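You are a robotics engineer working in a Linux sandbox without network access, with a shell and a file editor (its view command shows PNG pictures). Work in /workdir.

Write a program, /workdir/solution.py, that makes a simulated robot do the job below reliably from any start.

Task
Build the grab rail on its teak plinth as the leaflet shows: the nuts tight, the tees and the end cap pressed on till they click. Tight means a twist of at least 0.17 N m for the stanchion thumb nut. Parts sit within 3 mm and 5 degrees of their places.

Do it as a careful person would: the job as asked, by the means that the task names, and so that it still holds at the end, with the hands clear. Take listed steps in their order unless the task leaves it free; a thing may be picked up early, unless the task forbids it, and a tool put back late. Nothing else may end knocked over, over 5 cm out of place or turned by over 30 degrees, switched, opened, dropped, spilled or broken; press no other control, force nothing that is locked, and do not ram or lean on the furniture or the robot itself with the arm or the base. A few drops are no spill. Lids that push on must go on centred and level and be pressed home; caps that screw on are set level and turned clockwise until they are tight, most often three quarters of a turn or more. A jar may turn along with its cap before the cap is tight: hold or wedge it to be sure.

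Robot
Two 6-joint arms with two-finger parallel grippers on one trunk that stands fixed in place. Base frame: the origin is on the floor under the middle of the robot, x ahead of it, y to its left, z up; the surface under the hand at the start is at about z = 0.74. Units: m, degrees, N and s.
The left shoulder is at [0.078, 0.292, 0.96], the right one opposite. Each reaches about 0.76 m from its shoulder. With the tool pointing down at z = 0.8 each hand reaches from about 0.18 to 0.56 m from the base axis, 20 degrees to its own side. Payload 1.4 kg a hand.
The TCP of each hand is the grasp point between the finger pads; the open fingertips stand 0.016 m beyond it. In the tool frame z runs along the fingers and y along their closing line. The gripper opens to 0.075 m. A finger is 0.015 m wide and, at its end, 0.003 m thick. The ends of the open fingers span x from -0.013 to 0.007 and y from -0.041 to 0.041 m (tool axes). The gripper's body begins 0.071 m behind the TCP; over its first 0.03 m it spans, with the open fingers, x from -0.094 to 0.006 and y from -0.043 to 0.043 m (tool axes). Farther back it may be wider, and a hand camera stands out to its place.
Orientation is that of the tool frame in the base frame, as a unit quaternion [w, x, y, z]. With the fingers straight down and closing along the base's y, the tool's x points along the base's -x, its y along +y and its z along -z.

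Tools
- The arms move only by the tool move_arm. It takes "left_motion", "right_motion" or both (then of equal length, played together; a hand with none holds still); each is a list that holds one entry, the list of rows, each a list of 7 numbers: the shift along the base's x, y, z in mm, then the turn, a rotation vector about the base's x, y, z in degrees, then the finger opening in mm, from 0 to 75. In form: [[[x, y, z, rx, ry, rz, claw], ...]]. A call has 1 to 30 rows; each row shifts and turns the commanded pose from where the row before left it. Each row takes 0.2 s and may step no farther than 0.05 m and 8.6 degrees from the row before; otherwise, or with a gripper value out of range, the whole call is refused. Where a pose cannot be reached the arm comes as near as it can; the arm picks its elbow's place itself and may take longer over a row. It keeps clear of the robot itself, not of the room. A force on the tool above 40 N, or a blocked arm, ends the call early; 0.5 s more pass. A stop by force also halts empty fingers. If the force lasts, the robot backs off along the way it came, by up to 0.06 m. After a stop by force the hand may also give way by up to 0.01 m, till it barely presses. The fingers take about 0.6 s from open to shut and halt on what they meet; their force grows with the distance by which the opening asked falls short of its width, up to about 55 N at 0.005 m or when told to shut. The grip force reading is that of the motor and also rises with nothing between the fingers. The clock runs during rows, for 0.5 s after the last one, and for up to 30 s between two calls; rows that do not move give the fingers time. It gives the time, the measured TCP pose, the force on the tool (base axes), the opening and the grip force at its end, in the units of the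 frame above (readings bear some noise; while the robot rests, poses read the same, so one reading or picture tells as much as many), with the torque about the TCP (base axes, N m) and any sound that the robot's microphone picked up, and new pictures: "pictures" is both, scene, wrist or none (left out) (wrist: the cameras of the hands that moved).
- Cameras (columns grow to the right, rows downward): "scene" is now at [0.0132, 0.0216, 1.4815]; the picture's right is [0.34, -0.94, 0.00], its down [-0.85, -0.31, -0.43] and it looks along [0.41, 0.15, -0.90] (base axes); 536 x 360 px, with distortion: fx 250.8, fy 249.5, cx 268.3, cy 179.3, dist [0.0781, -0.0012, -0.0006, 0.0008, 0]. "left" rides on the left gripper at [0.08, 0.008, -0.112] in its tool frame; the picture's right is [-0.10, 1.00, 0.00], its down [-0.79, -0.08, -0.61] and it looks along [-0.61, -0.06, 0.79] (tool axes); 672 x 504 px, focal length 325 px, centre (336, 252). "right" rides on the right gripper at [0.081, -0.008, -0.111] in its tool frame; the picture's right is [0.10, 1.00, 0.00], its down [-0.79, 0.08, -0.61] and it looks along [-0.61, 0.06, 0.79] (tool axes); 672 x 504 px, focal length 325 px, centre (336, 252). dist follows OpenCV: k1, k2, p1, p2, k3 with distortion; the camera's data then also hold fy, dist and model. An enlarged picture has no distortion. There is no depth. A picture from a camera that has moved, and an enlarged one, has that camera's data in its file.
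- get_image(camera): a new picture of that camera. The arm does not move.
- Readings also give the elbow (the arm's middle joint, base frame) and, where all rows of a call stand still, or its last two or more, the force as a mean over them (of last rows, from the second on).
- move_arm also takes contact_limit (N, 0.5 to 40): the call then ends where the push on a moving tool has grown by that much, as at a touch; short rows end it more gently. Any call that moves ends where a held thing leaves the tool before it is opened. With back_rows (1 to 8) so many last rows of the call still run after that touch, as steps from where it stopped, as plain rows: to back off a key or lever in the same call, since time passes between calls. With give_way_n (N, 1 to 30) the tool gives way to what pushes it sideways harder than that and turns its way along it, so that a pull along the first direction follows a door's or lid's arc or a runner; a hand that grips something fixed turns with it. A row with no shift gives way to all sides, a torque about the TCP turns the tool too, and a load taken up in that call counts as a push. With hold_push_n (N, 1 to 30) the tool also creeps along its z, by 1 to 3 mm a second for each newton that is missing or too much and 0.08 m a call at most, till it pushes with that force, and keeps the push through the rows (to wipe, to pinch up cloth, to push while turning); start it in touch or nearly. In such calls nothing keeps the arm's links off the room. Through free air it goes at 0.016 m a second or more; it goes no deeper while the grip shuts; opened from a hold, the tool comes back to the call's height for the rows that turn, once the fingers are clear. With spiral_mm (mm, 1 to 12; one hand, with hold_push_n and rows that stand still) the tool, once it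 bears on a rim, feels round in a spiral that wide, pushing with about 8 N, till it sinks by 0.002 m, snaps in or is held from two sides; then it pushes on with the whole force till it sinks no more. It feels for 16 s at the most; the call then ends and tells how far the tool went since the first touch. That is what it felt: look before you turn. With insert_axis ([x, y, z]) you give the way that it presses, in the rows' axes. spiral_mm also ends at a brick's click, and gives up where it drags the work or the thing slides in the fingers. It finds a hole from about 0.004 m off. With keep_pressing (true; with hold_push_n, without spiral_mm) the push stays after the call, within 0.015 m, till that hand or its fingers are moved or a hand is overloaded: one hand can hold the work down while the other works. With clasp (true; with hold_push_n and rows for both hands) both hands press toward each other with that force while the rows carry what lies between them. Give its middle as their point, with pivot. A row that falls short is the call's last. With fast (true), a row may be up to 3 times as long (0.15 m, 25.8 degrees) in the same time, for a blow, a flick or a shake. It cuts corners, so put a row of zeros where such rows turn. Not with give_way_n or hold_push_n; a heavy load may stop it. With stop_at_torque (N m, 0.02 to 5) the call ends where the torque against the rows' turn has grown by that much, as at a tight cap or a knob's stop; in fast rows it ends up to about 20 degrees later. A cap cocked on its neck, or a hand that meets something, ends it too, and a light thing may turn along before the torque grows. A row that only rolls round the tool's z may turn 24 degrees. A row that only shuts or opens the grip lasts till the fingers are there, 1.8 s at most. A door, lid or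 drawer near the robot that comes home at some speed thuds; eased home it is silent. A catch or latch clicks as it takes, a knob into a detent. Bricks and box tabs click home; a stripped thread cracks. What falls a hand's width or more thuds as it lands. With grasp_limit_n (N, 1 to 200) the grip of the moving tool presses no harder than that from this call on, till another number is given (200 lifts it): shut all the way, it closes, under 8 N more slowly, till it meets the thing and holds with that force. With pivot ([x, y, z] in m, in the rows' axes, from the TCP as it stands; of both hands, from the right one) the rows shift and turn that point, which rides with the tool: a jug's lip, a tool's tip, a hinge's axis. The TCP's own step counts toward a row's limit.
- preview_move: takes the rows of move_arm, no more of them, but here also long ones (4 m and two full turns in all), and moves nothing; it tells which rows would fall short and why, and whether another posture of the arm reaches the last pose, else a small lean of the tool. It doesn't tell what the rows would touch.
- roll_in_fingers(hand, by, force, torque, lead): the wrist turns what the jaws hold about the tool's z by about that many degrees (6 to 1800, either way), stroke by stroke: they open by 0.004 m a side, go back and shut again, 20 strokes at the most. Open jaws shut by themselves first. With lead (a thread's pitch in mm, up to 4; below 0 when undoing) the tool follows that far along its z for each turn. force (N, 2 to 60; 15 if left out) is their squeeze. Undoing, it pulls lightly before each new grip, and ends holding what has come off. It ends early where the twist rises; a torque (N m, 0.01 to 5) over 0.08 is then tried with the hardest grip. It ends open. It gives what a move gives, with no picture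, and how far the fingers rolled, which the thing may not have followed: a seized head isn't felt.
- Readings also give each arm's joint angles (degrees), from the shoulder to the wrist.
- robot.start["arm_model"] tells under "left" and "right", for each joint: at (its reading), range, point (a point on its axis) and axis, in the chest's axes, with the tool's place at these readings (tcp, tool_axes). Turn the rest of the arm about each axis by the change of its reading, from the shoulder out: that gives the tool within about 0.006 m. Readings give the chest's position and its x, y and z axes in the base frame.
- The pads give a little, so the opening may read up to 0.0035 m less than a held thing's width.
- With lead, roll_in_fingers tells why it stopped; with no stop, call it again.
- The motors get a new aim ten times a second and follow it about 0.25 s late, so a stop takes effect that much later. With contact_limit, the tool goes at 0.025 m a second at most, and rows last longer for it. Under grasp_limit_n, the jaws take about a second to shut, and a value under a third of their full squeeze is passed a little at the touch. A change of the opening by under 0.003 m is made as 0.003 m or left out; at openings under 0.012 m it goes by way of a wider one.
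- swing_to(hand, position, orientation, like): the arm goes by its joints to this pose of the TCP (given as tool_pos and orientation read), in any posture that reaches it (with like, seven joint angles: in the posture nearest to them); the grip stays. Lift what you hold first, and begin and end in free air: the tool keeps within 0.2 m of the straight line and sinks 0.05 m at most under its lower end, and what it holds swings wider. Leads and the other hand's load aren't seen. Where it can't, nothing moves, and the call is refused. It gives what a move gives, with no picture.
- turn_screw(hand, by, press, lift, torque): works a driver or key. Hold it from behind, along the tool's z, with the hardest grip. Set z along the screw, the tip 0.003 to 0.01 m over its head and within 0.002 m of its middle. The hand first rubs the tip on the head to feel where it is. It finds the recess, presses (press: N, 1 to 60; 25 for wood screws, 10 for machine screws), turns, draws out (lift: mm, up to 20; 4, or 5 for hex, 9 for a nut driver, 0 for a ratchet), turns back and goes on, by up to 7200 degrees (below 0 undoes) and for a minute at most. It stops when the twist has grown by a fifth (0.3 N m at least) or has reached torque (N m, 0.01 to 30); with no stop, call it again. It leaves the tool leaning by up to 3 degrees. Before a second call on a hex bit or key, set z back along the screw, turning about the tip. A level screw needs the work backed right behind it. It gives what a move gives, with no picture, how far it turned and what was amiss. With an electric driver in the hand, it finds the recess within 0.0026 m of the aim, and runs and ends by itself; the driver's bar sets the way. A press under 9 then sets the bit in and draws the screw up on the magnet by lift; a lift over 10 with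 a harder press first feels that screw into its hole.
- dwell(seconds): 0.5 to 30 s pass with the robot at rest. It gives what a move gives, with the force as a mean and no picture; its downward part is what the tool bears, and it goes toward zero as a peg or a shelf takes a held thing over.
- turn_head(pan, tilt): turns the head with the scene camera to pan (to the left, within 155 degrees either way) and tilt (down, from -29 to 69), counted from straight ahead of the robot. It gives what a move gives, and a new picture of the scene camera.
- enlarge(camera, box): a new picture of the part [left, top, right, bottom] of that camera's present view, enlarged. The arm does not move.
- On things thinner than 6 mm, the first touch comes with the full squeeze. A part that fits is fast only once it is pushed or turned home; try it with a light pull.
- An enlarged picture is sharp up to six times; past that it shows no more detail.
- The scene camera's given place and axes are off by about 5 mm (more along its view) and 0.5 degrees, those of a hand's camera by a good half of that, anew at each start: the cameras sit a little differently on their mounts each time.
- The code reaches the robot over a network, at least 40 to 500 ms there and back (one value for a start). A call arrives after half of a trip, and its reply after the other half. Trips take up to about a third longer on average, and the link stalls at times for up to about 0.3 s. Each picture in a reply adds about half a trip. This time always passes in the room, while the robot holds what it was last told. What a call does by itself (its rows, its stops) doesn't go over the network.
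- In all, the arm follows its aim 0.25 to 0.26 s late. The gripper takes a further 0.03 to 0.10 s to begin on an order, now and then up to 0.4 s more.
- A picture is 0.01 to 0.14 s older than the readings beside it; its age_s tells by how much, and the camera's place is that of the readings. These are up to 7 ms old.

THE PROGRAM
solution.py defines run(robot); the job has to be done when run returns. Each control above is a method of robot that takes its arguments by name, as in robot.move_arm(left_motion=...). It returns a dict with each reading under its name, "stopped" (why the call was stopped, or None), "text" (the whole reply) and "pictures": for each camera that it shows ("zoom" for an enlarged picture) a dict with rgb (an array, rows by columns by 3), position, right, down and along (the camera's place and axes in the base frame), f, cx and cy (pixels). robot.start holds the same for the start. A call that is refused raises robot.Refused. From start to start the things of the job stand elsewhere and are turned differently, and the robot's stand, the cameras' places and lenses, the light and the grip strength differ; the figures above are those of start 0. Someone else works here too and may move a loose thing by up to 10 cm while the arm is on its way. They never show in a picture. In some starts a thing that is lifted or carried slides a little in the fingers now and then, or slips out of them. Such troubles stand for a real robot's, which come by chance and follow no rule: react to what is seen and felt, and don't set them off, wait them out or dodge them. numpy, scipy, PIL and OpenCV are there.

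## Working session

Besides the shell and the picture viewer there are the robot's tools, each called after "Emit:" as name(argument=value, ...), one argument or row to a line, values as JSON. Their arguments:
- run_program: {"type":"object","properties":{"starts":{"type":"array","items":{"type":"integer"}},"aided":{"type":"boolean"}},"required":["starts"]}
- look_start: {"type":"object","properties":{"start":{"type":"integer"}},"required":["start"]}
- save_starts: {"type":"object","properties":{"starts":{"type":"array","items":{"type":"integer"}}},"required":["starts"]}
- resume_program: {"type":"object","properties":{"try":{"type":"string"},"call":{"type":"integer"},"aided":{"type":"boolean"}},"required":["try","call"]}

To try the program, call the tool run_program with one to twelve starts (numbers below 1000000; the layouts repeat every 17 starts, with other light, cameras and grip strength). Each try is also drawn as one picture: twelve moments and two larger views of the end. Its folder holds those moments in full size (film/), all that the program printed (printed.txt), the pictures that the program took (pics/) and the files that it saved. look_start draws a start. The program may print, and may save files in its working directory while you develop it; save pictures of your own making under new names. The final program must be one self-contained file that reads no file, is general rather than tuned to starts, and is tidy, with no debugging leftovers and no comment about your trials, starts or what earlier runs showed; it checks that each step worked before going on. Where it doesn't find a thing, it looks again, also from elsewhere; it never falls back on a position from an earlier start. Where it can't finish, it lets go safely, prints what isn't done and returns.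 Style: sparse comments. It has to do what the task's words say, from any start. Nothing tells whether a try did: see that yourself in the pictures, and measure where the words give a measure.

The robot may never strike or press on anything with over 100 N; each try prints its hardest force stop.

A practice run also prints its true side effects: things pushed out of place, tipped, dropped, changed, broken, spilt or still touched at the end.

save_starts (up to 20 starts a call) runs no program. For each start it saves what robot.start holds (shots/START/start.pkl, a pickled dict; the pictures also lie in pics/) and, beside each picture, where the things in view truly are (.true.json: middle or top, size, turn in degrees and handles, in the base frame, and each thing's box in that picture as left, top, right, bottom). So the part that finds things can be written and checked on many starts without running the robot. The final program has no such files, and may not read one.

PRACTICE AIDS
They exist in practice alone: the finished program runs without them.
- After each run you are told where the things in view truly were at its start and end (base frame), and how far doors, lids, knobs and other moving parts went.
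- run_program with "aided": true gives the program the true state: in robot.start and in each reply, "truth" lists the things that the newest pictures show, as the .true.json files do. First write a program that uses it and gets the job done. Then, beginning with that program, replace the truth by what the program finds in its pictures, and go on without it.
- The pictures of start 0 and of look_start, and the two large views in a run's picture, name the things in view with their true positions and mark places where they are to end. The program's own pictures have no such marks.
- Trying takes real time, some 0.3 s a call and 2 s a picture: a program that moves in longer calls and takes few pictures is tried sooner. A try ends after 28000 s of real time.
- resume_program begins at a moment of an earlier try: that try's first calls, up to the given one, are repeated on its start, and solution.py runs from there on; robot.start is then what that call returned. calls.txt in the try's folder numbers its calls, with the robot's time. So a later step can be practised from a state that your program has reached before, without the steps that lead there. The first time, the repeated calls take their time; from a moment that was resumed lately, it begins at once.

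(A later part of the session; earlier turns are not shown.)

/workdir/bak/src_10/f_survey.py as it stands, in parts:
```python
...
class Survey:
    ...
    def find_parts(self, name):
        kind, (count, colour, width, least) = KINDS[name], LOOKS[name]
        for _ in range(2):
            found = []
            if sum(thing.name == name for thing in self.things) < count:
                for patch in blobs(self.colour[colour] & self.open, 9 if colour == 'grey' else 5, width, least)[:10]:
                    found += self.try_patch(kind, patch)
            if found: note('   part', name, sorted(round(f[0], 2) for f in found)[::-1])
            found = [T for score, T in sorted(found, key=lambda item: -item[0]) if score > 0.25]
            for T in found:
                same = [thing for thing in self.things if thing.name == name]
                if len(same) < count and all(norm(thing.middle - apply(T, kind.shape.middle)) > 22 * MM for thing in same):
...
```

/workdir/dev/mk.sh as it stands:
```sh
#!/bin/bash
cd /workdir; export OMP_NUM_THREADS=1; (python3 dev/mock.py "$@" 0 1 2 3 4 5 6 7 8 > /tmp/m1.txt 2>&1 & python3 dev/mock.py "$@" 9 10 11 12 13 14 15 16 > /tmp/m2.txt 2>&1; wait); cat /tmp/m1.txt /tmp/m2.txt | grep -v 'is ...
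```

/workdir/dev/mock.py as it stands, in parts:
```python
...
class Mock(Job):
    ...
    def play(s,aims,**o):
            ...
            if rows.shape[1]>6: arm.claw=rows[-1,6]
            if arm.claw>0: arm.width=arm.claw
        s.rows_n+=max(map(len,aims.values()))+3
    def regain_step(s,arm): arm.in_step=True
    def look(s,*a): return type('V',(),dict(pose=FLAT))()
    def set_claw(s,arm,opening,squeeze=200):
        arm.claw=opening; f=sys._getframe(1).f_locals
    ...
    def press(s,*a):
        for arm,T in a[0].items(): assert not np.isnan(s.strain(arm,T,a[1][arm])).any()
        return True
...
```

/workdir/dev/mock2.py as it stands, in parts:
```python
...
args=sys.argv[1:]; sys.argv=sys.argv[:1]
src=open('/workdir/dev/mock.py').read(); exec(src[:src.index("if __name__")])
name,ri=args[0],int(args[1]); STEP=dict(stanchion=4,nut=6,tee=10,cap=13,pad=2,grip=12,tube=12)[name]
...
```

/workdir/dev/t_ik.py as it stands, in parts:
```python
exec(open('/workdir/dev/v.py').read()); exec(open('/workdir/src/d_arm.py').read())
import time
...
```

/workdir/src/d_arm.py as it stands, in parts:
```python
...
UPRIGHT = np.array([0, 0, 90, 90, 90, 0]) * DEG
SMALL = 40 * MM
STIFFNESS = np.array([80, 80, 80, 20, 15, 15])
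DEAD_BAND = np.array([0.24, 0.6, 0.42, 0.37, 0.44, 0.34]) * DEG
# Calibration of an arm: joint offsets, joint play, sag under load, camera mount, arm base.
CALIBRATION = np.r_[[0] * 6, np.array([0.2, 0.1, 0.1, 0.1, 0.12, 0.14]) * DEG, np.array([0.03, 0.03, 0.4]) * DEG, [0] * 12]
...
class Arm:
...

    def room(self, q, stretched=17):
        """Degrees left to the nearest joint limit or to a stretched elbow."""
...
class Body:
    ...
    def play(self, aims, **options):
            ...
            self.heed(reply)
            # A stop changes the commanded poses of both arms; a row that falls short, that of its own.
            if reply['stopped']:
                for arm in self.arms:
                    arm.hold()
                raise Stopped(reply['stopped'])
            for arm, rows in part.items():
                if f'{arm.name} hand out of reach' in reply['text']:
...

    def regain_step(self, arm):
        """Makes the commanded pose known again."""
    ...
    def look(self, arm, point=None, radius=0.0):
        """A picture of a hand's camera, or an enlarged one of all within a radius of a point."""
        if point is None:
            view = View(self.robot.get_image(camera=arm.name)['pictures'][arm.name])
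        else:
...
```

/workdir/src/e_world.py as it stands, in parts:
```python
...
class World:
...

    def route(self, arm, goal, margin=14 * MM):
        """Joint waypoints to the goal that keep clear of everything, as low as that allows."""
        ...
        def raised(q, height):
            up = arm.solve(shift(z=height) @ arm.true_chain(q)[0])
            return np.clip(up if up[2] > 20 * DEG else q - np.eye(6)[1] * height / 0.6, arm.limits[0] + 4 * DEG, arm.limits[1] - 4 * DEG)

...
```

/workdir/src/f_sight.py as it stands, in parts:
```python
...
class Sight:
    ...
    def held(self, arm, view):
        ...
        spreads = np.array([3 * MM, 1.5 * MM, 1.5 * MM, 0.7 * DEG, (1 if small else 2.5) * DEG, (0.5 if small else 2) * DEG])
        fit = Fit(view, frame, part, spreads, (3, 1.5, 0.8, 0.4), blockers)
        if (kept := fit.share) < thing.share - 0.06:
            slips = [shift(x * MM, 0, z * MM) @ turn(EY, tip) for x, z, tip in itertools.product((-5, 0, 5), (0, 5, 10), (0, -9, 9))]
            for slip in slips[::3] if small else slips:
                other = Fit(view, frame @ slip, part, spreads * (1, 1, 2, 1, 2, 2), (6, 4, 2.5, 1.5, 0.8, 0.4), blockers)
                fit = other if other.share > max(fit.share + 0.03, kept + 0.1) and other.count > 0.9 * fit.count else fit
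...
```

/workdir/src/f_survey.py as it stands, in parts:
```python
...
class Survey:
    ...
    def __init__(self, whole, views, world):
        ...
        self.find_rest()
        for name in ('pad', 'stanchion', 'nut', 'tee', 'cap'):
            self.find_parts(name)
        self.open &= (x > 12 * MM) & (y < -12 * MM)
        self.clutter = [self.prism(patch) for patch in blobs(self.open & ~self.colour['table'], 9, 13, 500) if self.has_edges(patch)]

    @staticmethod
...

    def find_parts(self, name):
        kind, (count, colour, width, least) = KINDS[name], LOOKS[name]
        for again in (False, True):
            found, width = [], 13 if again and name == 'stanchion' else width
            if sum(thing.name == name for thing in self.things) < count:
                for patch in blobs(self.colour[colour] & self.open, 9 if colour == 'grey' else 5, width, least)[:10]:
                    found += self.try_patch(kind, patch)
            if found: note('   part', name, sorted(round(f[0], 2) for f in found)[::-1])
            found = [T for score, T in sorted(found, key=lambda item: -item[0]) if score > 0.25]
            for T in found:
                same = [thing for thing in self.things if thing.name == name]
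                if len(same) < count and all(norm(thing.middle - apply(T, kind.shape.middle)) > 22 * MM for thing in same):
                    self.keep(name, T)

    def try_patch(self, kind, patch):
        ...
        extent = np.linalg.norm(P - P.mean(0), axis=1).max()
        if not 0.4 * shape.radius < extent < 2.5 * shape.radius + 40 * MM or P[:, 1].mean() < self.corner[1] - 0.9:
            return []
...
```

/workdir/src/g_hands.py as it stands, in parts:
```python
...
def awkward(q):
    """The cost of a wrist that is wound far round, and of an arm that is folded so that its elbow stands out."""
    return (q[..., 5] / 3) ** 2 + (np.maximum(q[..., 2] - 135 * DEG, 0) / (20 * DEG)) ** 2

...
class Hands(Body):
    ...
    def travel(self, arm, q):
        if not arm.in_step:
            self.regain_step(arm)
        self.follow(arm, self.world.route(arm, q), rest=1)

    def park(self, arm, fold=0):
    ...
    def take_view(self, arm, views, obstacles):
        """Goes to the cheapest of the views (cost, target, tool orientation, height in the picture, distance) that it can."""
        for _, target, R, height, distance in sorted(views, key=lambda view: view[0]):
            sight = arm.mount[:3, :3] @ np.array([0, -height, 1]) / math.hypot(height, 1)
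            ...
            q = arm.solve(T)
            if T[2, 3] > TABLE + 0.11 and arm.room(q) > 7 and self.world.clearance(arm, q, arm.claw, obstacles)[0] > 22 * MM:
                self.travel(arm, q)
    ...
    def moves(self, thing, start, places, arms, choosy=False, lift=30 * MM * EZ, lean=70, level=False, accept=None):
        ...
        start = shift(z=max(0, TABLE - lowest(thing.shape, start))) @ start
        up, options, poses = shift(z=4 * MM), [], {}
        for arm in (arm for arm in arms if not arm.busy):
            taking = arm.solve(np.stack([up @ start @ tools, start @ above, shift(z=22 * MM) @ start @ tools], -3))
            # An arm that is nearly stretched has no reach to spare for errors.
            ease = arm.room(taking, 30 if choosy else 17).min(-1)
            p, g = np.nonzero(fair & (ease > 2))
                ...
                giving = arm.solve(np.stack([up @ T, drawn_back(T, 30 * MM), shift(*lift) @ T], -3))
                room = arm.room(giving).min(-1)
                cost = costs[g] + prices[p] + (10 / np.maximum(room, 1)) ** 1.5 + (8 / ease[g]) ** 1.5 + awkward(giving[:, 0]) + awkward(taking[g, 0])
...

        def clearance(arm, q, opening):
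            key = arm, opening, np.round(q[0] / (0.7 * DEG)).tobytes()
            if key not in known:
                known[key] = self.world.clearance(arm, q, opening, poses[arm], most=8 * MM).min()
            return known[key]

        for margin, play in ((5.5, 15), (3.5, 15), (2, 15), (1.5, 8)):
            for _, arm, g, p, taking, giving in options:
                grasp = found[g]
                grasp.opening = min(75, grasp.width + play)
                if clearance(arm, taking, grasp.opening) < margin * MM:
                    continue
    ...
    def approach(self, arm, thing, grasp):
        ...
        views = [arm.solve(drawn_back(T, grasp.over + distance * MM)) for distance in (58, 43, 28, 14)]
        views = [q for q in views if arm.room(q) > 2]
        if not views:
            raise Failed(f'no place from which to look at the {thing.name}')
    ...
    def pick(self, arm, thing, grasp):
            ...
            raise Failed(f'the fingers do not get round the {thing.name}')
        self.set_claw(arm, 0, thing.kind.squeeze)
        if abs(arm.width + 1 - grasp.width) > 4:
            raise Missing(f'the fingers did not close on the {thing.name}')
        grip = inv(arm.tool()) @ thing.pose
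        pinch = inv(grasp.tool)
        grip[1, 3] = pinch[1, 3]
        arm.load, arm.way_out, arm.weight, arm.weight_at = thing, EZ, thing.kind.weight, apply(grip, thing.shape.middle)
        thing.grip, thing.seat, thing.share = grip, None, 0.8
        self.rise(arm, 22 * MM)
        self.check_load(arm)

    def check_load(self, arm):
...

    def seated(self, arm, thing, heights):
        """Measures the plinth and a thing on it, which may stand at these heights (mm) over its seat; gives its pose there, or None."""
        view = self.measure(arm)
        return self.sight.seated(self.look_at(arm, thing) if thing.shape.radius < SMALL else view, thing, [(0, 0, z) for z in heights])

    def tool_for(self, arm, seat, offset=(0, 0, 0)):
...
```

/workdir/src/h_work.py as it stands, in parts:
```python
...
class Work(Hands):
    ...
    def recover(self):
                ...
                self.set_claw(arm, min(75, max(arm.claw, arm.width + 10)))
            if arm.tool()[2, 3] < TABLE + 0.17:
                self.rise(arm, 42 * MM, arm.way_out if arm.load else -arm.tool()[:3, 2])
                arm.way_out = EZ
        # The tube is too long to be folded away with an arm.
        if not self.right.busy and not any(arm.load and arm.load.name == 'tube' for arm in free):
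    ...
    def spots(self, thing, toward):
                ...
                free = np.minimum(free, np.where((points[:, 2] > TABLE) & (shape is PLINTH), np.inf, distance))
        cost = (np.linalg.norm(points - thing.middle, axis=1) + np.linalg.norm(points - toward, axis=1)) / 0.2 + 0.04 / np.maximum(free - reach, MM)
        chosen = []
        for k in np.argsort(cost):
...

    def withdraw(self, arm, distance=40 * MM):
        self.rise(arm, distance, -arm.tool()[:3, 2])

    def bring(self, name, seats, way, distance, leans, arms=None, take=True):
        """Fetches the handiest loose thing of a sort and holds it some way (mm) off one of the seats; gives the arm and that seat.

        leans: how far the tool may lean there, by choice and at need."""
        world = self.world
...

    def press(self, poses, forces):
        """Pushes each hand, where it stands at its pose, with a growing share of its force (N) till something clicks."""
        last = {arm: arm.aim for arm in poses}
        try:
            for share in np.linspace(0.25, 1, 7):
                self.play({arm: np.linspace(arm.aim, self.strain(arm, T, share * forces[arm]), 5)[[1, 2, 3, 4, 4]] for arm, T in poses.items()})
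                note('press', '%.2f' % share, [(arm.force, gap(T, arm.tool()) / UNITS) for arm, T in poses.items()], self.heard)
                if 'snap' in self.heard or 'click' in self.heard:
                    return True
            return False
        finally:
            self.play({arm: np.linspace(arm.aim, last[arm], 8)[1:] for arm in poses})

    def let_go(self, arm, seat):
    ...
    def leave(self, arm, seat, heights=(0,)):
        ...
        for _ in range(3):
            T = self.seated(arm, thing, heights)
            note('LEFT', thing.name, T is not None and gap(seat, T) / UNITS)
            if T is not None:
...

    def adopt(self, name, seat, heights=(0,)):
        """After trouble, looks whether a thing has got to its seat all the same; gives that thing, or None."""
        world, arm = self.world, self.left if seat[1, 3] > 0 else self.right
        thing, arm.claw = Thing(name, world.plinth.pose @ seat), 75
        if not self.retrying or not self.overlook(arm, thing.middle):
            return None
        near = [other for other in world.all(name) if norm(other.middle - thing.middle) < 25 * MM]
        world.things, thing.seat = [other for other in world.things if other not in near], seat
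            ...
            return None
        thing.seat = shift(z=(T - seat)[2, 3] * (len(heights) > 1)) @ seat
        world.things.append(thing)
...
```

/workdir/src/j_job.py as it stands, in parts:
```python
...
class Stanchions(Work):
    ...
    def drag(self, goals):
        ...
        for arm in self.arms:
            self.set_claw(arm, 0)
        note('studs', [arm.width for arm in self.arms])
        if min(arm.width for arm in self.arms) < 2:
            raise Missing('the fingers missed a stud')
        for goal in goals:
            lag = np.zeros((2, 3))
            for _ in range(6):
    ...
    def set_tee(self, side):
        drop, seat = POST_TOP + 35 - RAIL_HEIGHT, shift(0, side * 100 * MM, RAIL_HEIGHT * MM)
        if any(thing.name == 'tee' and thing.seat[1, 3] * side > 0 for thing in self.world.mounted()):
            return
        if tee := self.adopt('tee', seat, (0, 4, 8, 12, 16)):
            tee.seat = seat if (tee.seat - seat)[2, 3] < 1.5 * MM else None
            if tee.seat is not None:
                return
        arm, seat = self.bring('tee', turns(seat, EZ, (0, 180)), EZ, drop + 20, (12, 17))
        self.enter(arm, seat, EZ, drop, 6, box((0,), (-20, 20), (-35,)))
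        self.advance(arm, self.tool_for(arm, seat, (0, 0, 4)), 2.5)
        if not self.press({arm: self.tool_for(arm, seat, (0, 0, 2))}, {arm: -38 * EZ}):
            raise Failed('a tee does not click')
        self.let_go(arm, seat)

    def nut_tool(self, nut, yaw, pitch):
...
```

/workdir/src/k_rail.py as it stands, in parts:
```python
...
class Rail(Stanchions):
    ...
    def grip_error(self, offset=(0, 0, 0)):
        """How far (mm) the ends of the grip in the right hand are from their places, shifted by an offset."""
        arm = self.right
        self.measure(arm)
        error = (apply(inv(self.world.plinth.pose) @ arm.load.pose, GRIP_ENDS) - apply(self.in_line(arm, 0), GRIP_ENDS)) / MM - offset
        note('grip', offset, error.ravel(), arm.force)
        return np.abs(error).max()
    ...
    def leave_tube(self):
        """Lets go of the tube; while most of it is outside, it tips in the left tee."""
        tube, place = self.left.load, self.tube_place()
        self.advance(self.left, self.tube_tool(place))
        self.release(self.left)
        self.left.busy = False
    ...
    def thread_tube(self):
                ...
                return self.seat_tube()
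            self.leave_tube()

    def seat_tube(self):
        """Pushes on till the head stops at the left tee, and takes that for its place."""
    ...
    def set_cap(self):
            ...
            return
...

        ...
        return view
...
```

```bash
cd /workdir && cat > /tmp/e1.py <<'EOF'
exec(open('/workdir/dev/sub.py').read())
# stretched elbow
sub('d_arm.py',"SMALL = 40 * MM\n","SMALL = 40 * MM\n# An elbow that is bent less than EASY degrees is unsteady; it is used down to STRETCHED only at need.\nEASY, STRETCHED = 34, 17\n")
sub('d_arm.py',"def room(self, q, stretched=17):","def room(self, q, stretched=STRETCHED):")
sub('d_arm.py','''        if point is None:
            view = View(''','''        if arm.q[2] < EASY * DEG and self.heed(self.robot.dwell(seconds=1.5))['stopped']:
            self.stop('the stretched arm was overloaded')
        if point is None:
            view = View(''')
sub('d_arm.py','''            # A stop changes the commanded poses of both arms; a row that falls short, that of its own.
            if reply['stopped']:
                for arm in self.arms:
                    arm.hold()
                raise Stopped(reply['stopped'])
''','''            if reply['stopped']:
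                self.stop(reply['stopped'])
''')
sub('d_arm.py','''    def regain_step(self, arm):''','''    def stop(self, why):
        """A stop changes the commanded poses of both arms."""
        for arm in self.arms:
            arm.hold()
        raise Stopped(why)

    def regain_step(self, arm):''')
sub('e_world.py',"return np.clip(up if up[2] > 20 * DEG else","return np.clip(up if up[2] > min(EASY * DEG, q[2]) else")
sub('e_world.py','''    def route(self, arm''','''    def from_body(self, arm, q):
        """For rows of joint angles, the distance from the robot's plate; the least where the arm is too short."""
        return np.where(np.isnan(q[:, 2]), -np.inf, self.clearance(arm, np.nan_to_num(q), None, [(ROBOT_PLATE, FLAT, 6 * MM)]))

    def route(self, arm''')
sub('g_hands.py','''    """The cost of a wrist that is wound far round, and of an arm that is folded so that its elbow stands out."""
    return (q[..., 5] / 3) ** 2 + (np.maximum(q[..., 2] - 135 * DEG, 0) / (20 * DEG)) ** 2''',
'''    """The cost of a wrist that is wound far round, of a stretched arm, and of one that is folded so that its elbow stands out."""
    elbow = q[..., 2] / DEG
    return (q[..., 5] / 3) ** 2 + (np.maximum(elbow - 135, 0) / 20) ** 2 + (np.maximum(EASY + 8 - elbow, 0) / 8) ** 2''')
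sub('g_hands.py','''        if not arm.in_step:
            self.regain_step(arm)
        self.follow(arm, self.world.route(arm, q), rest=1)
''','''        for _ in range(2):
            if not arm.in_step:
                self.regain_step(arm)
            self.follow(arm, self.world.route(arm, q), rest=1)
            note('   travel', arm.name, arm.load and arm.load.name, (arm.middle() - q) / DEG, q / DEG)
            if np.abs(arm.middle() - q).max() < 3 * DEG:
                break
            arm.in_step = False
''')
sub('g_hands.py','''        for _, target, R, height, distance in sorted(views, key=lambda view: view[0]):''',
'''        for bend, (_, target, R, height, distance) in itertools.product((EASY, STRETCHED), sorted(views, key=lambda view: view[0])):''')
sub('g_hands.py',"arm.room(q) > 7 and self.world","arm.room(q, bend) > 7 and self.world")
sub('g_hands.py','''            # An arm that is nearly stretched has no reach to spare for errors.
            ease = arm.room(taking, 30 if choosy else 17).min(-1)''','''            ease = arm.room(taking, bend).min(-1)''')
sub('g_hands.py',"up, options, poses = shift(z=4 * MM), [], {}","up, bend, options, poses = shift(z=4 * MM), EASY if choosy else STRETCHED, [], {}")
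sub('g_hands.py',"room = arm.room(giving).min(-1)","room = arm.room(giving, bend - 2 * choosy).min(-1)")
sub('g_hands.py','''        def clearance(arm, q, opening):
            key = arm, opening, np.round(q[0] / (0.7 * DEG)).tobytes()
            if key not in known:
                known[key] = self.world.clearance(arm, q, opening, poses[arm], most=8 * MM).min()
            return known[key]

        for margin, play in ((5.5, 15), (3.5, 15), (2, 15), (1.5, 8)):
            for _, arm, g, p, taking, giving in options:
                grasp = found[g]
                grasp.opening = min(75, grasp.width + play)
''','''        def clearance(arm, q, opening=None):
            """From all things; with no opening, from the robot's body."""
            key = arm, opening, np.round(q[0] / (0.7 * DEG)).tobytes()
            if key not in known:
                known[key] = min(self.world.clearance(arm, q, opening, poses[arm], most=8 * MM) if opening else self.world.from_body(arm, q))
            return known[key]

        for margin, play, berth in ((5.5, 15, 15), (5.5, 15, 0), (3.5, 15, 0), (2, 15, 0), (1.5, 8, 0)):
            for _, arm, g, p, taking, giving in options:
                grasp = found[g]
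                grasp.opening = min(75, grasp.width + play)
                if berth and min(clearance(arm, taking), clearance(arm, giving)) < berth * MM:
                    continue
''')
sub('g_hands.py',"        views = [q for q in views if arm.room(q) > 2]\n","        views = [q for q in views if arm.room(q, EASY) > 2] or [q for q in views if arm.room(q) > 2]\n")
sub('h_work.py','''    def withdraw(self, arm, distance=40 * MM):
        self.rise(arm, distance, -arm.tool()[:3, 2])
''','''    def withdraw(self, arm, distance=40 * MM):
        """Draws a hand back along its fingers, or more upward and ahead where the robot's body is in the way."""
        back = -arm.tool()[:3, 2]
        ways = [way / norm(way) for way in (back, back + EZ, EZ, EZ + EX / 2, EZ + EX)]
        room = self.world.from_body(arm, arm.solve(np.array([shift(*distance * way) @ arm.tool() for way in ways])))
        self.rise(arm, distance, ways[np.argmax(np.minimum(room, 8 * MM))])
''')
sub('h_work.py','''            if arm.tool()[2, 3] < TABLE + 0.17:
                self.rise(arm, 42 * MM, arm.way_out if arm.load else -arm.tool()[:3, 2])
                arm.way_out = EZ
''','''            with contextlib.suppress(Failed):
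                if arm.tool()[2, 3] < TABLE + 0.17:
                    self.rise(arm, 42 * MM, arm.way_out) if arm.load else self.withdraw(arm)
            arm.way_out = EZ
''')
EOF
python3 /tmp/e1.py && python3 - <<'EOF'
s=open('/workdir/dev/mock.py').read()
s=s.replace("""            if arm.claw>0: arm.width=arm.claw
""","""            if arm.claw>0: arm.width=arm.claw
            if arm.q[2]<EASY*DEG:
                tag='RELAY LOW '+'>'.join(f.name for f in traceback.extract_stack()[5:-1] if f.name not in('follow','attempt'))[:50]+' '+(arm.load.name if arm.load else '')+' %.0f'%(arm.q[2]/DEG)
                if not LOG or LOG[-1].split()[2].split('>')[:2]!=tag.split()[2].split('>')[:2]: LOG.append(tag)
""")
open('/workdir/dev/mock.py','w').write(s)
EOF
sed -i 's/| cut -c1-260/| cut -c1-${W:-260}/' dev/mk.sh; time W=700 dev/mk.sh
```

```text
 0 [345 135]    cpu 24 s, 990 s of rows; tee [367 135 800]; tee [ 397 -128 755]; tee [ 347 -120 777]; tube y -111 x 1.0 q6 -94 room 24; let go at 272; let go at 129; let go at 120 
 1 [354 27]    cpu 25 s, 957 s of rows; nut [570 232 740]; tee [547 322 755]; tee [545 334 777]; tee [ 296 -220 777]; tube y -109 x 1.0 q6 -78 room 40; let go at 304; let go at 168; let go at 120 
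 2 [250 110]    cpu 32 s, 1245 s of rows; tee [378 436 755]; tee [372 378 777]; tee [ 472 -145 777]; tube y -110 x 1.0 q6 -89 room 29; let go at 304; let go at 120 
 3 [330 88]    cpu 15 s, 964 s of rows; tee [497 329 777]; tee [ 547 -207 755]; tee [ 547 -197 777]; tube y -110 x 1.0 q6 -93 room 25; let go at 256; let go at 120 
 4 [240 115]    cpu 32 s, 1264 s of rows; tee [386 410 755]; tee [320 414 775]; tee [ 372 -112 777]; tube y -111 x 1.0 q6 -90 room 23; let go at 265; let go at 120 
 5 [419 148]    cpu 36 s, 957 s of rows; nut [420 389 740]; nut [570 -61 740]; tee [475 447 755]; tee [441 149 800]; tee [ 465 -103 755]; tee [ 372 -112 777]; grip [ 370 -111 756]; tube y -110 x 1.0 q6 -98 room 20; let go at 288; let go at 138; let go at 120 
 6 [289 63]    cpu 25 s, 1263 s of rows; tee [360 353 755]; tee [320 355 777]; tee [ 450 -106 755]; tee [446 -95 777]; tube y -111 x 1.0 q6 -78 room 40; let go at 304; let go at 128; let go at 120 
 7 [429 29]    cpu 13 s, 877 s of rows; nut [ 520 -187 740]; tee [522 340 777]; tee [ 522 -212 777]; tube y -108 x 1.0 q6 -94 room 24; let go at 256; let go at 120 
 8 [318 82]    cpu 26 s, 984 s of rows; tee [370 387 777]; tee [ 268 -164 777]; tube y -111 x 1.0 q6 -84 room 31; let go at 298; let go at 138; let go at 120 
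 9 [257 72]    cpu 28 s, 1242 s of rows; tee [343 340 755]; tee [345 382 777]; tee [ 347 -171 777]; tube y -111 x 1.0 q6 -80 room 38; let go at 298; let go at 138; let go at 120 
 10 [391 131]    cpu 26 s, 911 s of rows; tee [545 428 777]; tee [ 422 -126 777]; grip [ 470 -124 756]; tube y -111 x 1.0 q6 -93 room 25; let go at 320; let go at 191; let go at 120 
 11 [217 117]    cpu 27 s, 1277 s of rows; tee [397 434 777]; tube y -110 x 1.0 q6 -90 room 24; let go at 265; let go at 120 
 12 [382 49]    cpu 21 s, 903 s of rows; nut [420 289 740]; nut [ 570 -111 740]; tee [470 314 775]; tee [ 520 -161 775]; tube y -110 x 1.0 q6 -79 room 39; let go at 265; let go at 138; let go at 120 
 13 [237 88]    cpu 23 s, 1277 s of rows; tee [470 375 777]; tee [ 370 -152 775]; tube y -111 x 1.0 q6 -84 room 32; let go at 265; let go at 138; let go at 120 
 14 [355 139]    cpu 15 s, 1023 s of rows; tee [461 408 755]; tee [420 412 775]; tee [ 411 -117 755]; tee [ 422 -115 777]; tube y -111 x 1.0 q6 -93 room 25; let go at 265; let go at 120 
 15 [409 135]    cpu 32 s, 963 s of rows; nut [570 434 740]; tee [593 374 755]; tee [495 386 777]; tee [ 370 -116 775]; grip [ 470 -116 756]; tube y -111 x 1.0 q6 -89 room 29; let go at 320; let go at 191; let go at 120 
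 16 [322 -28]    cpu 60 s, 991 s of rows; tee [420 280 775]; tee [ 447 -297 777]; tube y -109 x 1.0 q6 -62 room 43; let go at 312; let go at 202; let go at 130; let go at 120
real	3m56.212s
user	7m39.731s
sys	0m2.712s
```

```bash
cd /workdir && grep -c LOW dev/mock.py && cat > /tmp/e2.py <<'EOF'
exec(open('/workdir/dev/sub.py').read())
# hidden load
sub('f_sight.py','''        fit = Fit(view, frame, part, spreads, (3, 1.5, 0.8, 0.4), blockers)
        if (kept := fit.share) < thing.share - 0.06:''','''        fit = Fit(view, frame, part, spreads, (3, 1.5, 0.8, 0.4), blockers)
        # A post may hide it.
        if len(fit.points) < 25:
            return True
        if (kept := fit.share) < thing.share - 0.06:''')
# survey: second pass for all
sub('f_survey.py','''        for name in ('pad', 'stanchion', 'nut', 'tee', 'cap'):
            self.find_parts(name)
''','''        for name in ('pad', 'stanchion', 'nut', 'tee', 'cap'):
            self.find_parts(name)
        for name in LOOKS:
            self.find_parts(name, faint=True)
''')
sub('f_survey.py','''    def find_parts(self, name):
        kind, (count, colour, width, least) = KINDS[name], LOOKS[name]
        for again in (False, True):
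            found, width = [], 13 if again and name == 'stanchion' else width
            if sum(thing.name == name for thing in self.things) < count:
                for patch in blobs(self.colour[colour] & self.open, 9 if colour == 'grey' else 5, width, least)[:10]:
                    found += self.try_patch(kind, patch)
            if found: note('   part', name, sorted(round(f[0], 2) for f in found)[::-1])
            found = [T for score, T in sorted(found, key=lambda item: -item[0]) if score > 0.25]
            for T in found:
                same = [thing for thing in self.things if thing.name == name]
                if len(same) < count and all(norm(thing.middle - apply(T, kind.shape.middle)) > 22 * MM for thing in same):
                    self.keep(name, T)
''','''    def find_parts(self, name, faint=False):
        """Finds the missing things of a sort; faint ones show less of their colour, as steel does that mirrors the table."""
        kind, (count, colour, width, least) = KINDS[name], LOOKS[name]
        for _ in range(2):
            found, same = [], [thing.middle for thing in self.things if thing.name == name]
            if len(same) < count:
                for patch in blobs(self.colour[colour] & self.open, 9 if colour == 'grey' else 5, width // (1 + faint) | 1, least / (1 + 1.5 * faint))[:10]:
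                    found += self.try_patch(kind, patch)
            if found: note('   part', name, faint, sorted(round(float(f[0]), 2) for f in found)[::-1][:5])
            found = [T for score, T in sorted(found, key=lambda item: -item[0]) if score > 0.25]
            for T in found:
                if len(same) < count and all(norm(middle - apply(T, kind.shape.middle)) > 22 * MM for middle in same):
                    self.keep(name, T)
                    same.append(self.things[-1].middle)
            if not found:
                break
''')
sub('f_survey.py',"if not 0.4 * shape.radius < extent","if not 0.3 * shape.radius < extent")
# spots away from the edges
sub('h_work.py','''        cost = (np.linalg.norm(points - thing.middle, axis=1) + np.linalg.norm(points - toward, axis=1)) / 0.2 + 0.04 / np.maximum(free - reach, MM)
''','''        way = np.linalg.norm(points - thing.middle, axis=1) + np.linalg.norm(points - toward, axis=1)
        edge = np.minimum(points[:, 0] - world.corner[0], world.corner[1] - points[:, 1])
        cost = way / 0.2 + 0.04 / np.maximum(free - reach, MM) + (0.09 / edge) ** 2
''')
EOF
python3 /tmp/e2.py && python3 - <<'EOF'
import subprocess
print(subprocess.run('''cat > dev/x2.py <<'E'
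exec(open('/workdir/dev/sv2.py').read().split("if __name__")[0])
_load=load
def load(p):
    h=_load(p); h.world.upset=True; return h
def note(*a): print(*a) if 'part' in a[0] else 0
h,s=survey_of(sys.argv[1],int(sys.argv[2]),sys.argv[3])
print([(t.name,(t.middle/MM).round().tolist()) for t in s.things])
E
python3 dev/x2.py 068_start206 145 068_start206/ck_4.pkl; python3 dev/x2.py 068_start209 671 068_start209/ck_11.pkl''',shell=True,capture_output=True,text=True,cwd='/workdir'))
EOF
```

```text
1
CompletedProcess(args='cat > dev/x2.py <<\'E\'\nexec(open(\'/workdir/dev/sv2.py\').read().split("if __name__")[0])\n_load=load\ndef load(p):\n    h=_load(p); h.world.upset=True; return h\ndef note(*a): print(*a) if \'part\' in a[0] else 0\nh,s=survey_of(sys.argv[1],int(sys.argv[2]),sys.argv[3])\nprint([(t.name,(t.middle/MM).round().tolist()) for t in s.things])\nE\npython3 dev/x2.py 068_start206 145 068_start206/ck_4.pkl; python3 dev/x2.py 068_start209 671 068_start209/ck_11.pkl', returncode=0, stdout="   part plinth [0.6074393756767821]\n   part tube False [0.48, 0.36, 0.08, 0.03, 0.02]\n   part head [np.float64(0.37161037291603527), np.float64(0.11692800741086061)]\n   part grip False [0.72]\n   part stanchion False [0.84, 0.17, 0.1, 0.09, 0.08]\n   part stanchion False [0.17, 0.1, 0.09, 0.08, 0.05]\n   part nut False [0.8, 0.71, 0.7, 0.7]\n   part tee False [0.7, 0.58, 0.39, 0.25, 0.21]\n   part cap False [0.74, 0.73, 0.64, 0.12, 0.08]\n   part stanchion True [0.47, 0.2, 0.17, 0.13, 0.05]\n[('plinth', [300.0, 109.0, 765.0]), ('pad', [306.0, 9.0, 767.0]), ('pad', [295.0, 209.0, 767.0]), ('leaflet', [629.0, 178.0, 872.0]), ('tube', [398.0, 117.0, 763.0]), ('grip', [456.0, 110.0, 769.0]), ('rest', [428.0, 108.0, 756.0]), ('stanchion', [298.0, -170.0, 773.0]), ('nut', [509.0, -122.0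, 747.0]), ('nut', [422.0, 397.0, 747.0]), ('nut', [422.0, -62.0, 747.0]), ('nut', [451.0, 344.0, 747.0]), ('tee', [465.0, -211.0, 755.0]), ('tee', [400.0, 466.0, 755.0]), ('cap', [335.0, -81.0, 753.0]), ('stanchion', [324.0, 340.0, 755.0])]\n   part plinth [0.7798893440460589]\n   part tube False [0.49, 0.32, 0.0, 0.0]\n   part head [np.float64(0.45367339561725484), np.float64(0.08431330494497014)]\n   part grip False [0.45]\n   part tee False [0.15, 0.13, 0.13, 0.12, 0.12]\n   part cap False [0.7, 0.69, 0.69, 0.11, 0.06]\n   part tee True [0.13, 0.12, 0.09, 0.08, 0.06]\n[('plinth', [418.0, 145.0, 766.0]), ('pad', [415.0, 45.0, 767.0]), ('pad', [422.0, 245.0, 767.0]), ('stanchion', [415.0, 45.0, 804.0]), ('stanchion', [422.0, 245.0, 804.0]), ('nut', [472.0, 244.0, 782.0]), ('nut', [465.0, 44.0, 782.0]), ('nut', [372.0, 247.0, 782.0]), ('nut', [365.0, 47.0, 782.0]), ('tee', [422.0, 245.0, 842.0]), ('leaflet', [770.0, 117.0, 872.0]), ('tube', [542.0, 203.0, 763.0]), ('grip', [600.0, 198.0, 769.0]), ('rest', [572.0, 196.0, 755.0]), ('cap', [627.0, -4.0, 753.0])]\n", stderr='')
```

```bash
cd /workdir && python3 dev/pv.py 068_start209 0.8 3 665-671; grep END runs/068_start209/notes.txt | tr ')' '\n' | grep -i tee; cat runs/068_start209/printed.txt
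```

```text
, ('tee fitting', [0.418, 0.246, 0.842], 88.0
Stopped at the right tee: no tee is to be seen. Not done: the right tee, the grip and the tube, the end cap, centring the grip
```

View /workdir/pics/m.png

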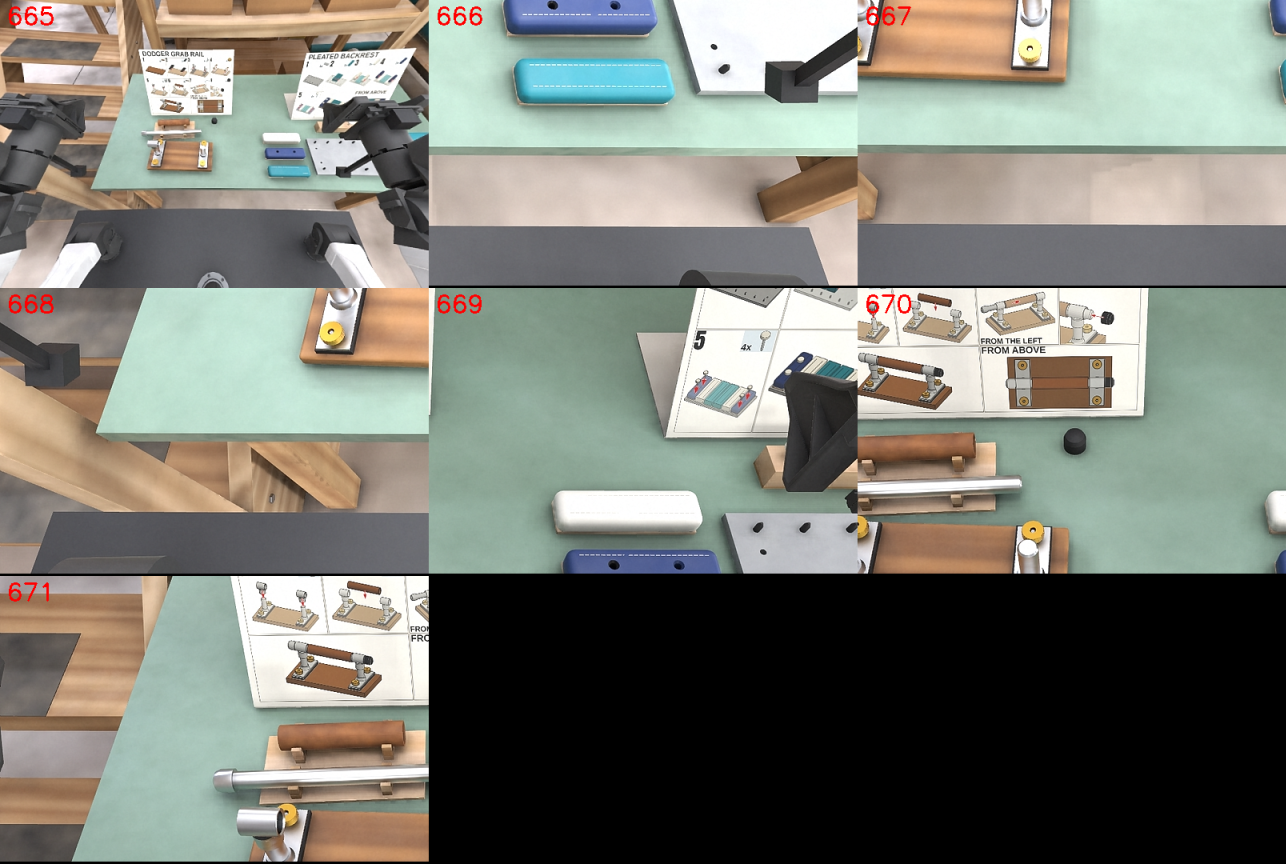

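```bash
cd /workdir && cat > /tmp/e3.py <<'EOF'
exec(open('/workdir/dev/sub.py').read())
sub('g_hands.py','''        self.set_claw(arm, 0, thing.kind.squeeze)
        if abs(arm.width + 1 - grasp.width) > 4:
            raise Missing(f'the fingers did not close on the {thing.name}')
        grip = inv(arm.tool()) @ thing.pose
        pinch = inv(grasp.tool)
        grip[1, 3] = pinch[1, 3]
        arm.load, arm.way_out, arm.weight, arm.weight_at = thing, EZ, thing.kind.weight, apply(grip, thing.shape.middle)
        thing.grip, thing.seat, thing.share = grip, None, 0.8
        self.rise(arm, 22 * MM)
        self.check_load(arm)
''','''        self.close_on(arm, thing, grasp)
        self.rise(arm, 22 * MM)
        self.check_load(arm)

    def close_on(self, arm, thing, grasp):
        self.set_claw(arm, 0, thing.kind.squeeze)
        if abs(arm.width + 1 - grasp.width) > 4:
            raise Missing(f'the fingers did not close on the {thing.name}')
        grip = inv(arm.tool()) @ thing.pose
        grip[1, 3] = inv(grasp.tool)[1, 3]
        arm.load, arm.way_out, arm.weight, arm.weight_at = thing, EZ, thing.kind.weight, apply(grip, thing.shape.middle)
        thing.grip, thing.seat, thing.share = grip, None, 0.8

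    def pinch_seated(self, thing, arms, way, lean=70):
        """Pinches a mounted thing where it sits, with the joints set to go on along a way; gives the arm."""
        move = self.moves(thing, thing.pose, [(thing.pose, 0)], arms, lift=10 * MM * EZ, lean=lean)
        if not move:
            raise Failed(f'the {thing.name} is out of reach')
        arm, grasp = move.arm, move.grasp
        self.park(self.other(arm))
        arm.claw = grasp.opening
        self.travel(arm, arm.solve(drawn_back(thing.pose @ grasp.tool, 45 * MM)))
        self.measure(arm)
        self.glide(arm, thing.pose @ grasp.tool, 8)
        for again in (False, True):
            self.run_up(arm, thing.pose @ grasp.tool, self.world.plinth.pose[:3, :3] @ way, again)
        self.close_on(arm, thing, grasp)
        return arm
''')
sub('g_hands.py','''    def seated(self, arm, thing, heights):
        """Measures the plinth and a thing on it, which may stand at these heights (mm) over its seat; gives its pose there, or None."""
        view = self.measure(arm)
        return self.sight.seated(self.look_at(arm, thing) if thing.shape.radius < SMALL else view, thing, [(0, 0, z) for z in heights])
''','''    def seated(self, arm, thing, heights, way=EZ):
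        """Measures the plinth and a thing on it, which may stand at these heights (mm) off its seat; gives its pose there, or None."""
        view = self.measure(arm)
        return self.sight.seated(self.look_at(arm, thing) if thing.shape.radius < SMALL else view, thing, np.outer(heights, way))
''')
sub('h_work.py','''    def press(self, poses, forces):
        """Pushes each hand, where it stands at its pose, with a growing share of its force (N) till something clicks."""
        last = {arm: arm.aim for arm in poses}
        try:
            for share in np.linspace(0.25, 1, 7):
                self.play({arm: np.linspace(arm.aim, self.strain(arm, T, share * forces[arm]), 5)[[1, 2, 3, 4, 4]] for arm, T in poses.items()})
                note('press', '%.2f' % share, [(arm.force, gap(T, arm.tool()) / UNITS) for arm, T in poses.items()], self.heard)
                if 'snap' in self.heard or 'click' in self.heard:
                    return True
            return False
        finally:
            self.play({arm: np.linspace(arm.aim, last[arm], 8)[1:] for arm in poses})
''','''    def clicked(self):
        return 'snap' in self.heard or 'click' in self.heard

    def press(self, pushes):
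        """Pushes each hand, where it stands at a pose, with a growing share of a force (N) till something clicks."""
        last = {arm: arm.aim for arm in pushes}
        try:
            for share in np.linspace(0.25, 1, 7):
                self.play({arm: np.linspace(arm.aim, self.strain(arm, T, share * force), 5)[[1, 2, 3, 4, 4]] for arm, (T, force) in pushes.items()})
                note('press', '%.2f' % share, [(arm.force, gap(T, arm.tool()) / UNITS) for arm, (T, _) in pushes.items()], self.heard)
                if self.clicked():
                    break
        finally:
            self.play({arm: np.linspace(arm.aim, last[arm], 8)[1:] for arm in pushes})

    def press_home(self, arm, seat, way, force, backing=()):
        """Presses the held thing on against a way. It is let go whatever happens, for it may sit fast."""
        name = arm.load.name
        try:
            self.advance(arm, self.tool_for(arm, seat, way * 4), 2.5)
            self.press(dict([(arm, (self.tool_for(arm, seat, way * 2), self.world.plinth.pose[:3, :3] @ way * -force)), *backing]))
        finally:
            self.let_go(arm, seat)
        if not self.clicked():
            raise Failed(f'the {name} does not click')

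    def is_home(self, name, seat):
        return self.clicked() and any(thing.name == name and norm(gap(thing.seat, seat)[:3]) < MM for thing in self.world.mounted())
''')
sub('h_work.py','''    def adopt(self, name, seat, heights=(0,)):''','''    def adopt(self, name, seat, heights=(0,), way=EZ):''')
sub('h_work.py','''        thing, arm.claw = Thing(name, world.plinth.pose @ seat), 75
        if not self.retrying or not self.overlook(arm, thing.middle):
            return None
''','''        if not self.retrying:
            return None
        thing, arm.claw = Thing(name, world.plinth.pose @ seat), 75
        if not self.overlook(arm, thing.middle):
            return None
''')
sub('h_work.py',"        T = self.seated(arm, thing, heights)\n        note('ADOPT'","        T = self.seated(arm, thing, heights, way)\n        note('ADOPT'")
sub('h_work.py',"thing.seat = shift(z=(T - seat)[2, 3] * (len(heights) > 1)) @ seat","thing.seat = shift(*way * (gap(seat, T)[:3] @ way) * (len(heights) > 1)) @ seat")
sub('j_job.py','''        if any(thing.name == 'tee' and thing.seat[1, 3] * side > 0 for thing in self.world.mounted()):
            return
        if tee := self.adopt('tee', seat, (0, 4, 8, 12, 16)):
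            tee.seat = seat if (tee.seat - seat)[2, 3] < 1.5 * MM else None
            if tee.seat is not None:
                return
        arm, seat = self.bring('tee', turns(seat, EZ, (0, 180)), EZ, drop + 20, (12, 17))
        self.enter(arm, seat, EZ, drop, 6, box((0,), (-20, 20), (-35,)))
        self.advance(arm, self.tool_for(arm, seat, (0, 0, 4)), 2.5)
        if not self.press({arm: self.tool_for(arm, seat, (0, 0, 2))}, {arm: -38 * EZ}):
            raise Failed('a tee does not click')
        self.let_go(arm, seat)
''','''        if self.is_home('tee', seat):
            return
        if tee := self.adopt('tee', seat, (0, 4, 8, 12, 16)):
            if (tee.seat - seat)[2, 3] < 1.2 * MM:
                tee.seat = seat
                return
            arm = self.pinch_seated(tee, self.arms, -EZ, 17)
        else:
            arm, seat = self.bring('tee', turns(seat, EZ, (0, 180)), EZ, drop + 20, (12, 17))
            self.enter(arm, seat, EZ, drop, 6, box((0,), (-20, 20), (-35,)))
        self.press_home(arm, seat, EZ, 46 if tee else 38)
''')
sub('k_rail.py','''        self.set_claw(arm, 0)
        if abs(arm.width + 1 - best.width) > 4:
            raise Missing('the fingers did not close on the tube')
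        arm.load, tube.grip, tube.seat = tube, inv(arm.tool()) @ tube.pose, None
        tube.grip[1, 3] = inv(best.tool)[1, 3]
''','''        self.close_on(arm, tube, best)
''')
sub('k_rail.py','''        """Lets go of the tube; while most of it is outside, it tips in the left tee."""
        tube, place = self.left.load, self.tube_place()
        self.advance(self.left, self.tube_tool(place))
''','''        """Lets go of the tube. While most of it is outside, it tips in the left tee; once home, it is pushed to the last."""
        tube, place = self.left.load, self.tube_place()
        self.shove(place if place > TUBE_HOME + 4 else TUBE_HOME - 9)
''')
sub('k_rail.py','''        if any(thing.name == 'cap' for thing in self.world.mounted()):
            return
        seats = turns(on_rail(CAP_HOME) @ turn(EX, 90), EZ, range(0, 360, 10))
        if not self.left.load:
            self.bring('cap', seats, -EY, CAP_DEPTH + 20, (62, 62), [self.right], False)
        self.back_tube()
        arm, seat = self.bring('cap', seats, -EY, CAP_DEPTH + 20, (62, 62), [self.right])
        self.enter(arm, seat, -EY, CAP_DEPTH, 6, np.zeros((1, 3)))
        self.advance(arm, self.tool_for(arm, seat, (0, -4, 0)), 2.5)
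        way = self.world.plinth.pose[:3, 1]
        if not self.press({arm: self.tool_for(arm, seat, (0, -2, 0)), self.left: self.tube_tool(TUBE_HOME)}, {arm: 42 * way, self.left: -44 * way}):
            raise Failed('the cap does not click')
        self.let_go(arm, seat)
''','''        arm, seat = self.right, on_rail(CAP_HOME) @ turn(EX, 90)
        bring = functools.partial(self.bring, 'cap', turns(seat, EZ, range(0, 360, 10)), -EY, CAP_DEPTH + 20, (62, 62), [arm])
        if self.is_home('cap', seat):
            return
        cap = self.adopt('cap', seat, (0, 4, 8, 12), -EY)
        if not cap and not self.left.load:
            bring(take=False)
        self.back_tube()
        if cap:
            self.pinch_seated(cap, [arm], EY)
        else:
            seat = bring()[1]
            self.enter(arm, seat, -EY, CAP_DEPTH, 6, np.zeros((1, 3)))
        force = 48 if cap else 42
        self.press_home(arm, seat, -EY, force, [(self.left, (self.tube_tool(TUBE_HOME), -(force + 2) * self.world.plinth.pose[:3, 1]))])
''')
sub('k_rail.py','''        world, arm, grip = self.world, self.right, self.world.one('grip')
        for tries in range(6):
''','''        arm = self.right
        self.back_tube()
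        for tries in range(6):
''')
sub('k_rail.py','''            self.back_tube()
            move = self.moves(grip, grip.pose, [(grip.pose, 0)], [arm], lift=10 * MM * EZ)
            if not move:
                raise Failed('the grip is out of reach')
            arm.claw = move.grasp.opening
            self.travel(arm, arm.solve(drawn_back(grip.pose @ move.grasp.tool, 45 * MM)))
            self.measure(arm)
            T, way = grip.pose @ move.grasp.tool, -np.sign(offset) * world.plinth.pose[:3, 1]
            self.glide(arm, T, 8)
            for again in (False, True):
                self.run_up(arm, T, way, again)
            self.set_claw(arm, 0, grip.kind.squeeze)
            goal = shift(*(abs(offset) * MM * way)) @ arm.tool()
            for _ in range(4):
                self.advance(arm, goal, 1)
                note('nudge', gap(arm.tool(), goal)[:3] / MM, arm.force)
                if gap(arm.tool(), goal)[:3] @ way < 0.4 * MM:
                    break
            self.set_claw(arm, move.grasp.opening)
            self.withdraw(arm)
''','''            self.pinch_seated(self.world.one('grip'), [arm], -np.sign(offset) * EY)
            way = -np.sign(offset) * self.world.plinth.pose[:3, 1]
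            goal = shift(*(abs(offset) * MM * way)) @ arm.tool()
            try:
                for _ in range(4):
                    self.advance(arm, goal, 1)
                    note('nudge', gap(arm.tool(), goal)[:3] / MM, arm.force)
                    if gap(arm.tool(), goal)[:3] @ way < 0.4 * MM:
                        break
            finally:
                self.let_go(arm, on_rail(0))
''')
sub('k_rail.py','''        if self.left.load:
            self.leave_tube()
        self.park(self.left)
''','''        self.leave_tube()
        self.park(self.left)
''')
sub('k_rail.py','''        if cap is None or abs(cap[1, 3] / MM - CAP_HOME) > 2:
            self.back_tube()
            raise Failed('the tube and its cap are not home')''','''        if cap is None or not -4.5 < cap[1, 3] / MM - CAP_HOME < 2:
            raise Failed('the tube and its cap are not home')''')
EOF
python3 /tmp/e3.py && sed -i 's/for arm,T in a\[0\].items(): assert not np.isnan(s.strain(arm,T,a\[1\]\[arm\])).any()/for arm,(T,F) in a[0].items(): assert not np.isnan(s.strain(arm,T,F)).any()/; s/^        return True$/        s.heard="snap"/' dev/mock.py && python3 dev/mock.py 0 5 && dev/res.sh 068 14
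```

```text
LAYOUT 0 [345. 135.] corner [219. 497.] 
The grab rail is built.
   cpu 33 s, 990 s of rows; RELAY tee [367. 135. 800.]; RELAY tee [ 397. -128.  755.]; RELAY tee [ 347. -120.  777.]; RELAY tube y -111 x 1.0 q6 -94 room 24; RELAY let go at 272; RELAY let go at 129; RELAY let go at 120
LAYOUT 5 [419. 148.] corner [268. 504.] 
The grab rail is built.
   cpu 42 s, 958 s of rows; RELAY nut [595. 364. 740.]; RELAY nut [570. -61. 740.]; RELAY tee [418. 399. 755.]; RELAY tee [441. 149. 800.]; RELAY tee [ 465. -103.  755.]; RELAY tee [ 372. -112.  777.]; RELAY grip [ 370. -111.  756.]; RELAY tube y -110 x 1.0 q6 -98 room 20; RELAY let go at 288; RELAY let go at 138; RELAY let go at 120
068_start202/notes.txt:[734 1483s] CHECKPOINT 14 734
068_start208/notes.txt:[795 1494s] CHECKPOINT 14 795
068_start210/notes.txt:[838 1519s] CHECKPOINT 14 838
068_start211/notes.txt:[655 1263s] CHECKPOINT 14 655
068_start212/notes.txt:[661 1212s] CHECKPOINT 14 661
068_start215/notes.txt:[851 1498s] CHECKPOINT 14 851
068_start216/notes.txt:[704 1590s] CHECKPOINT 14 704
```

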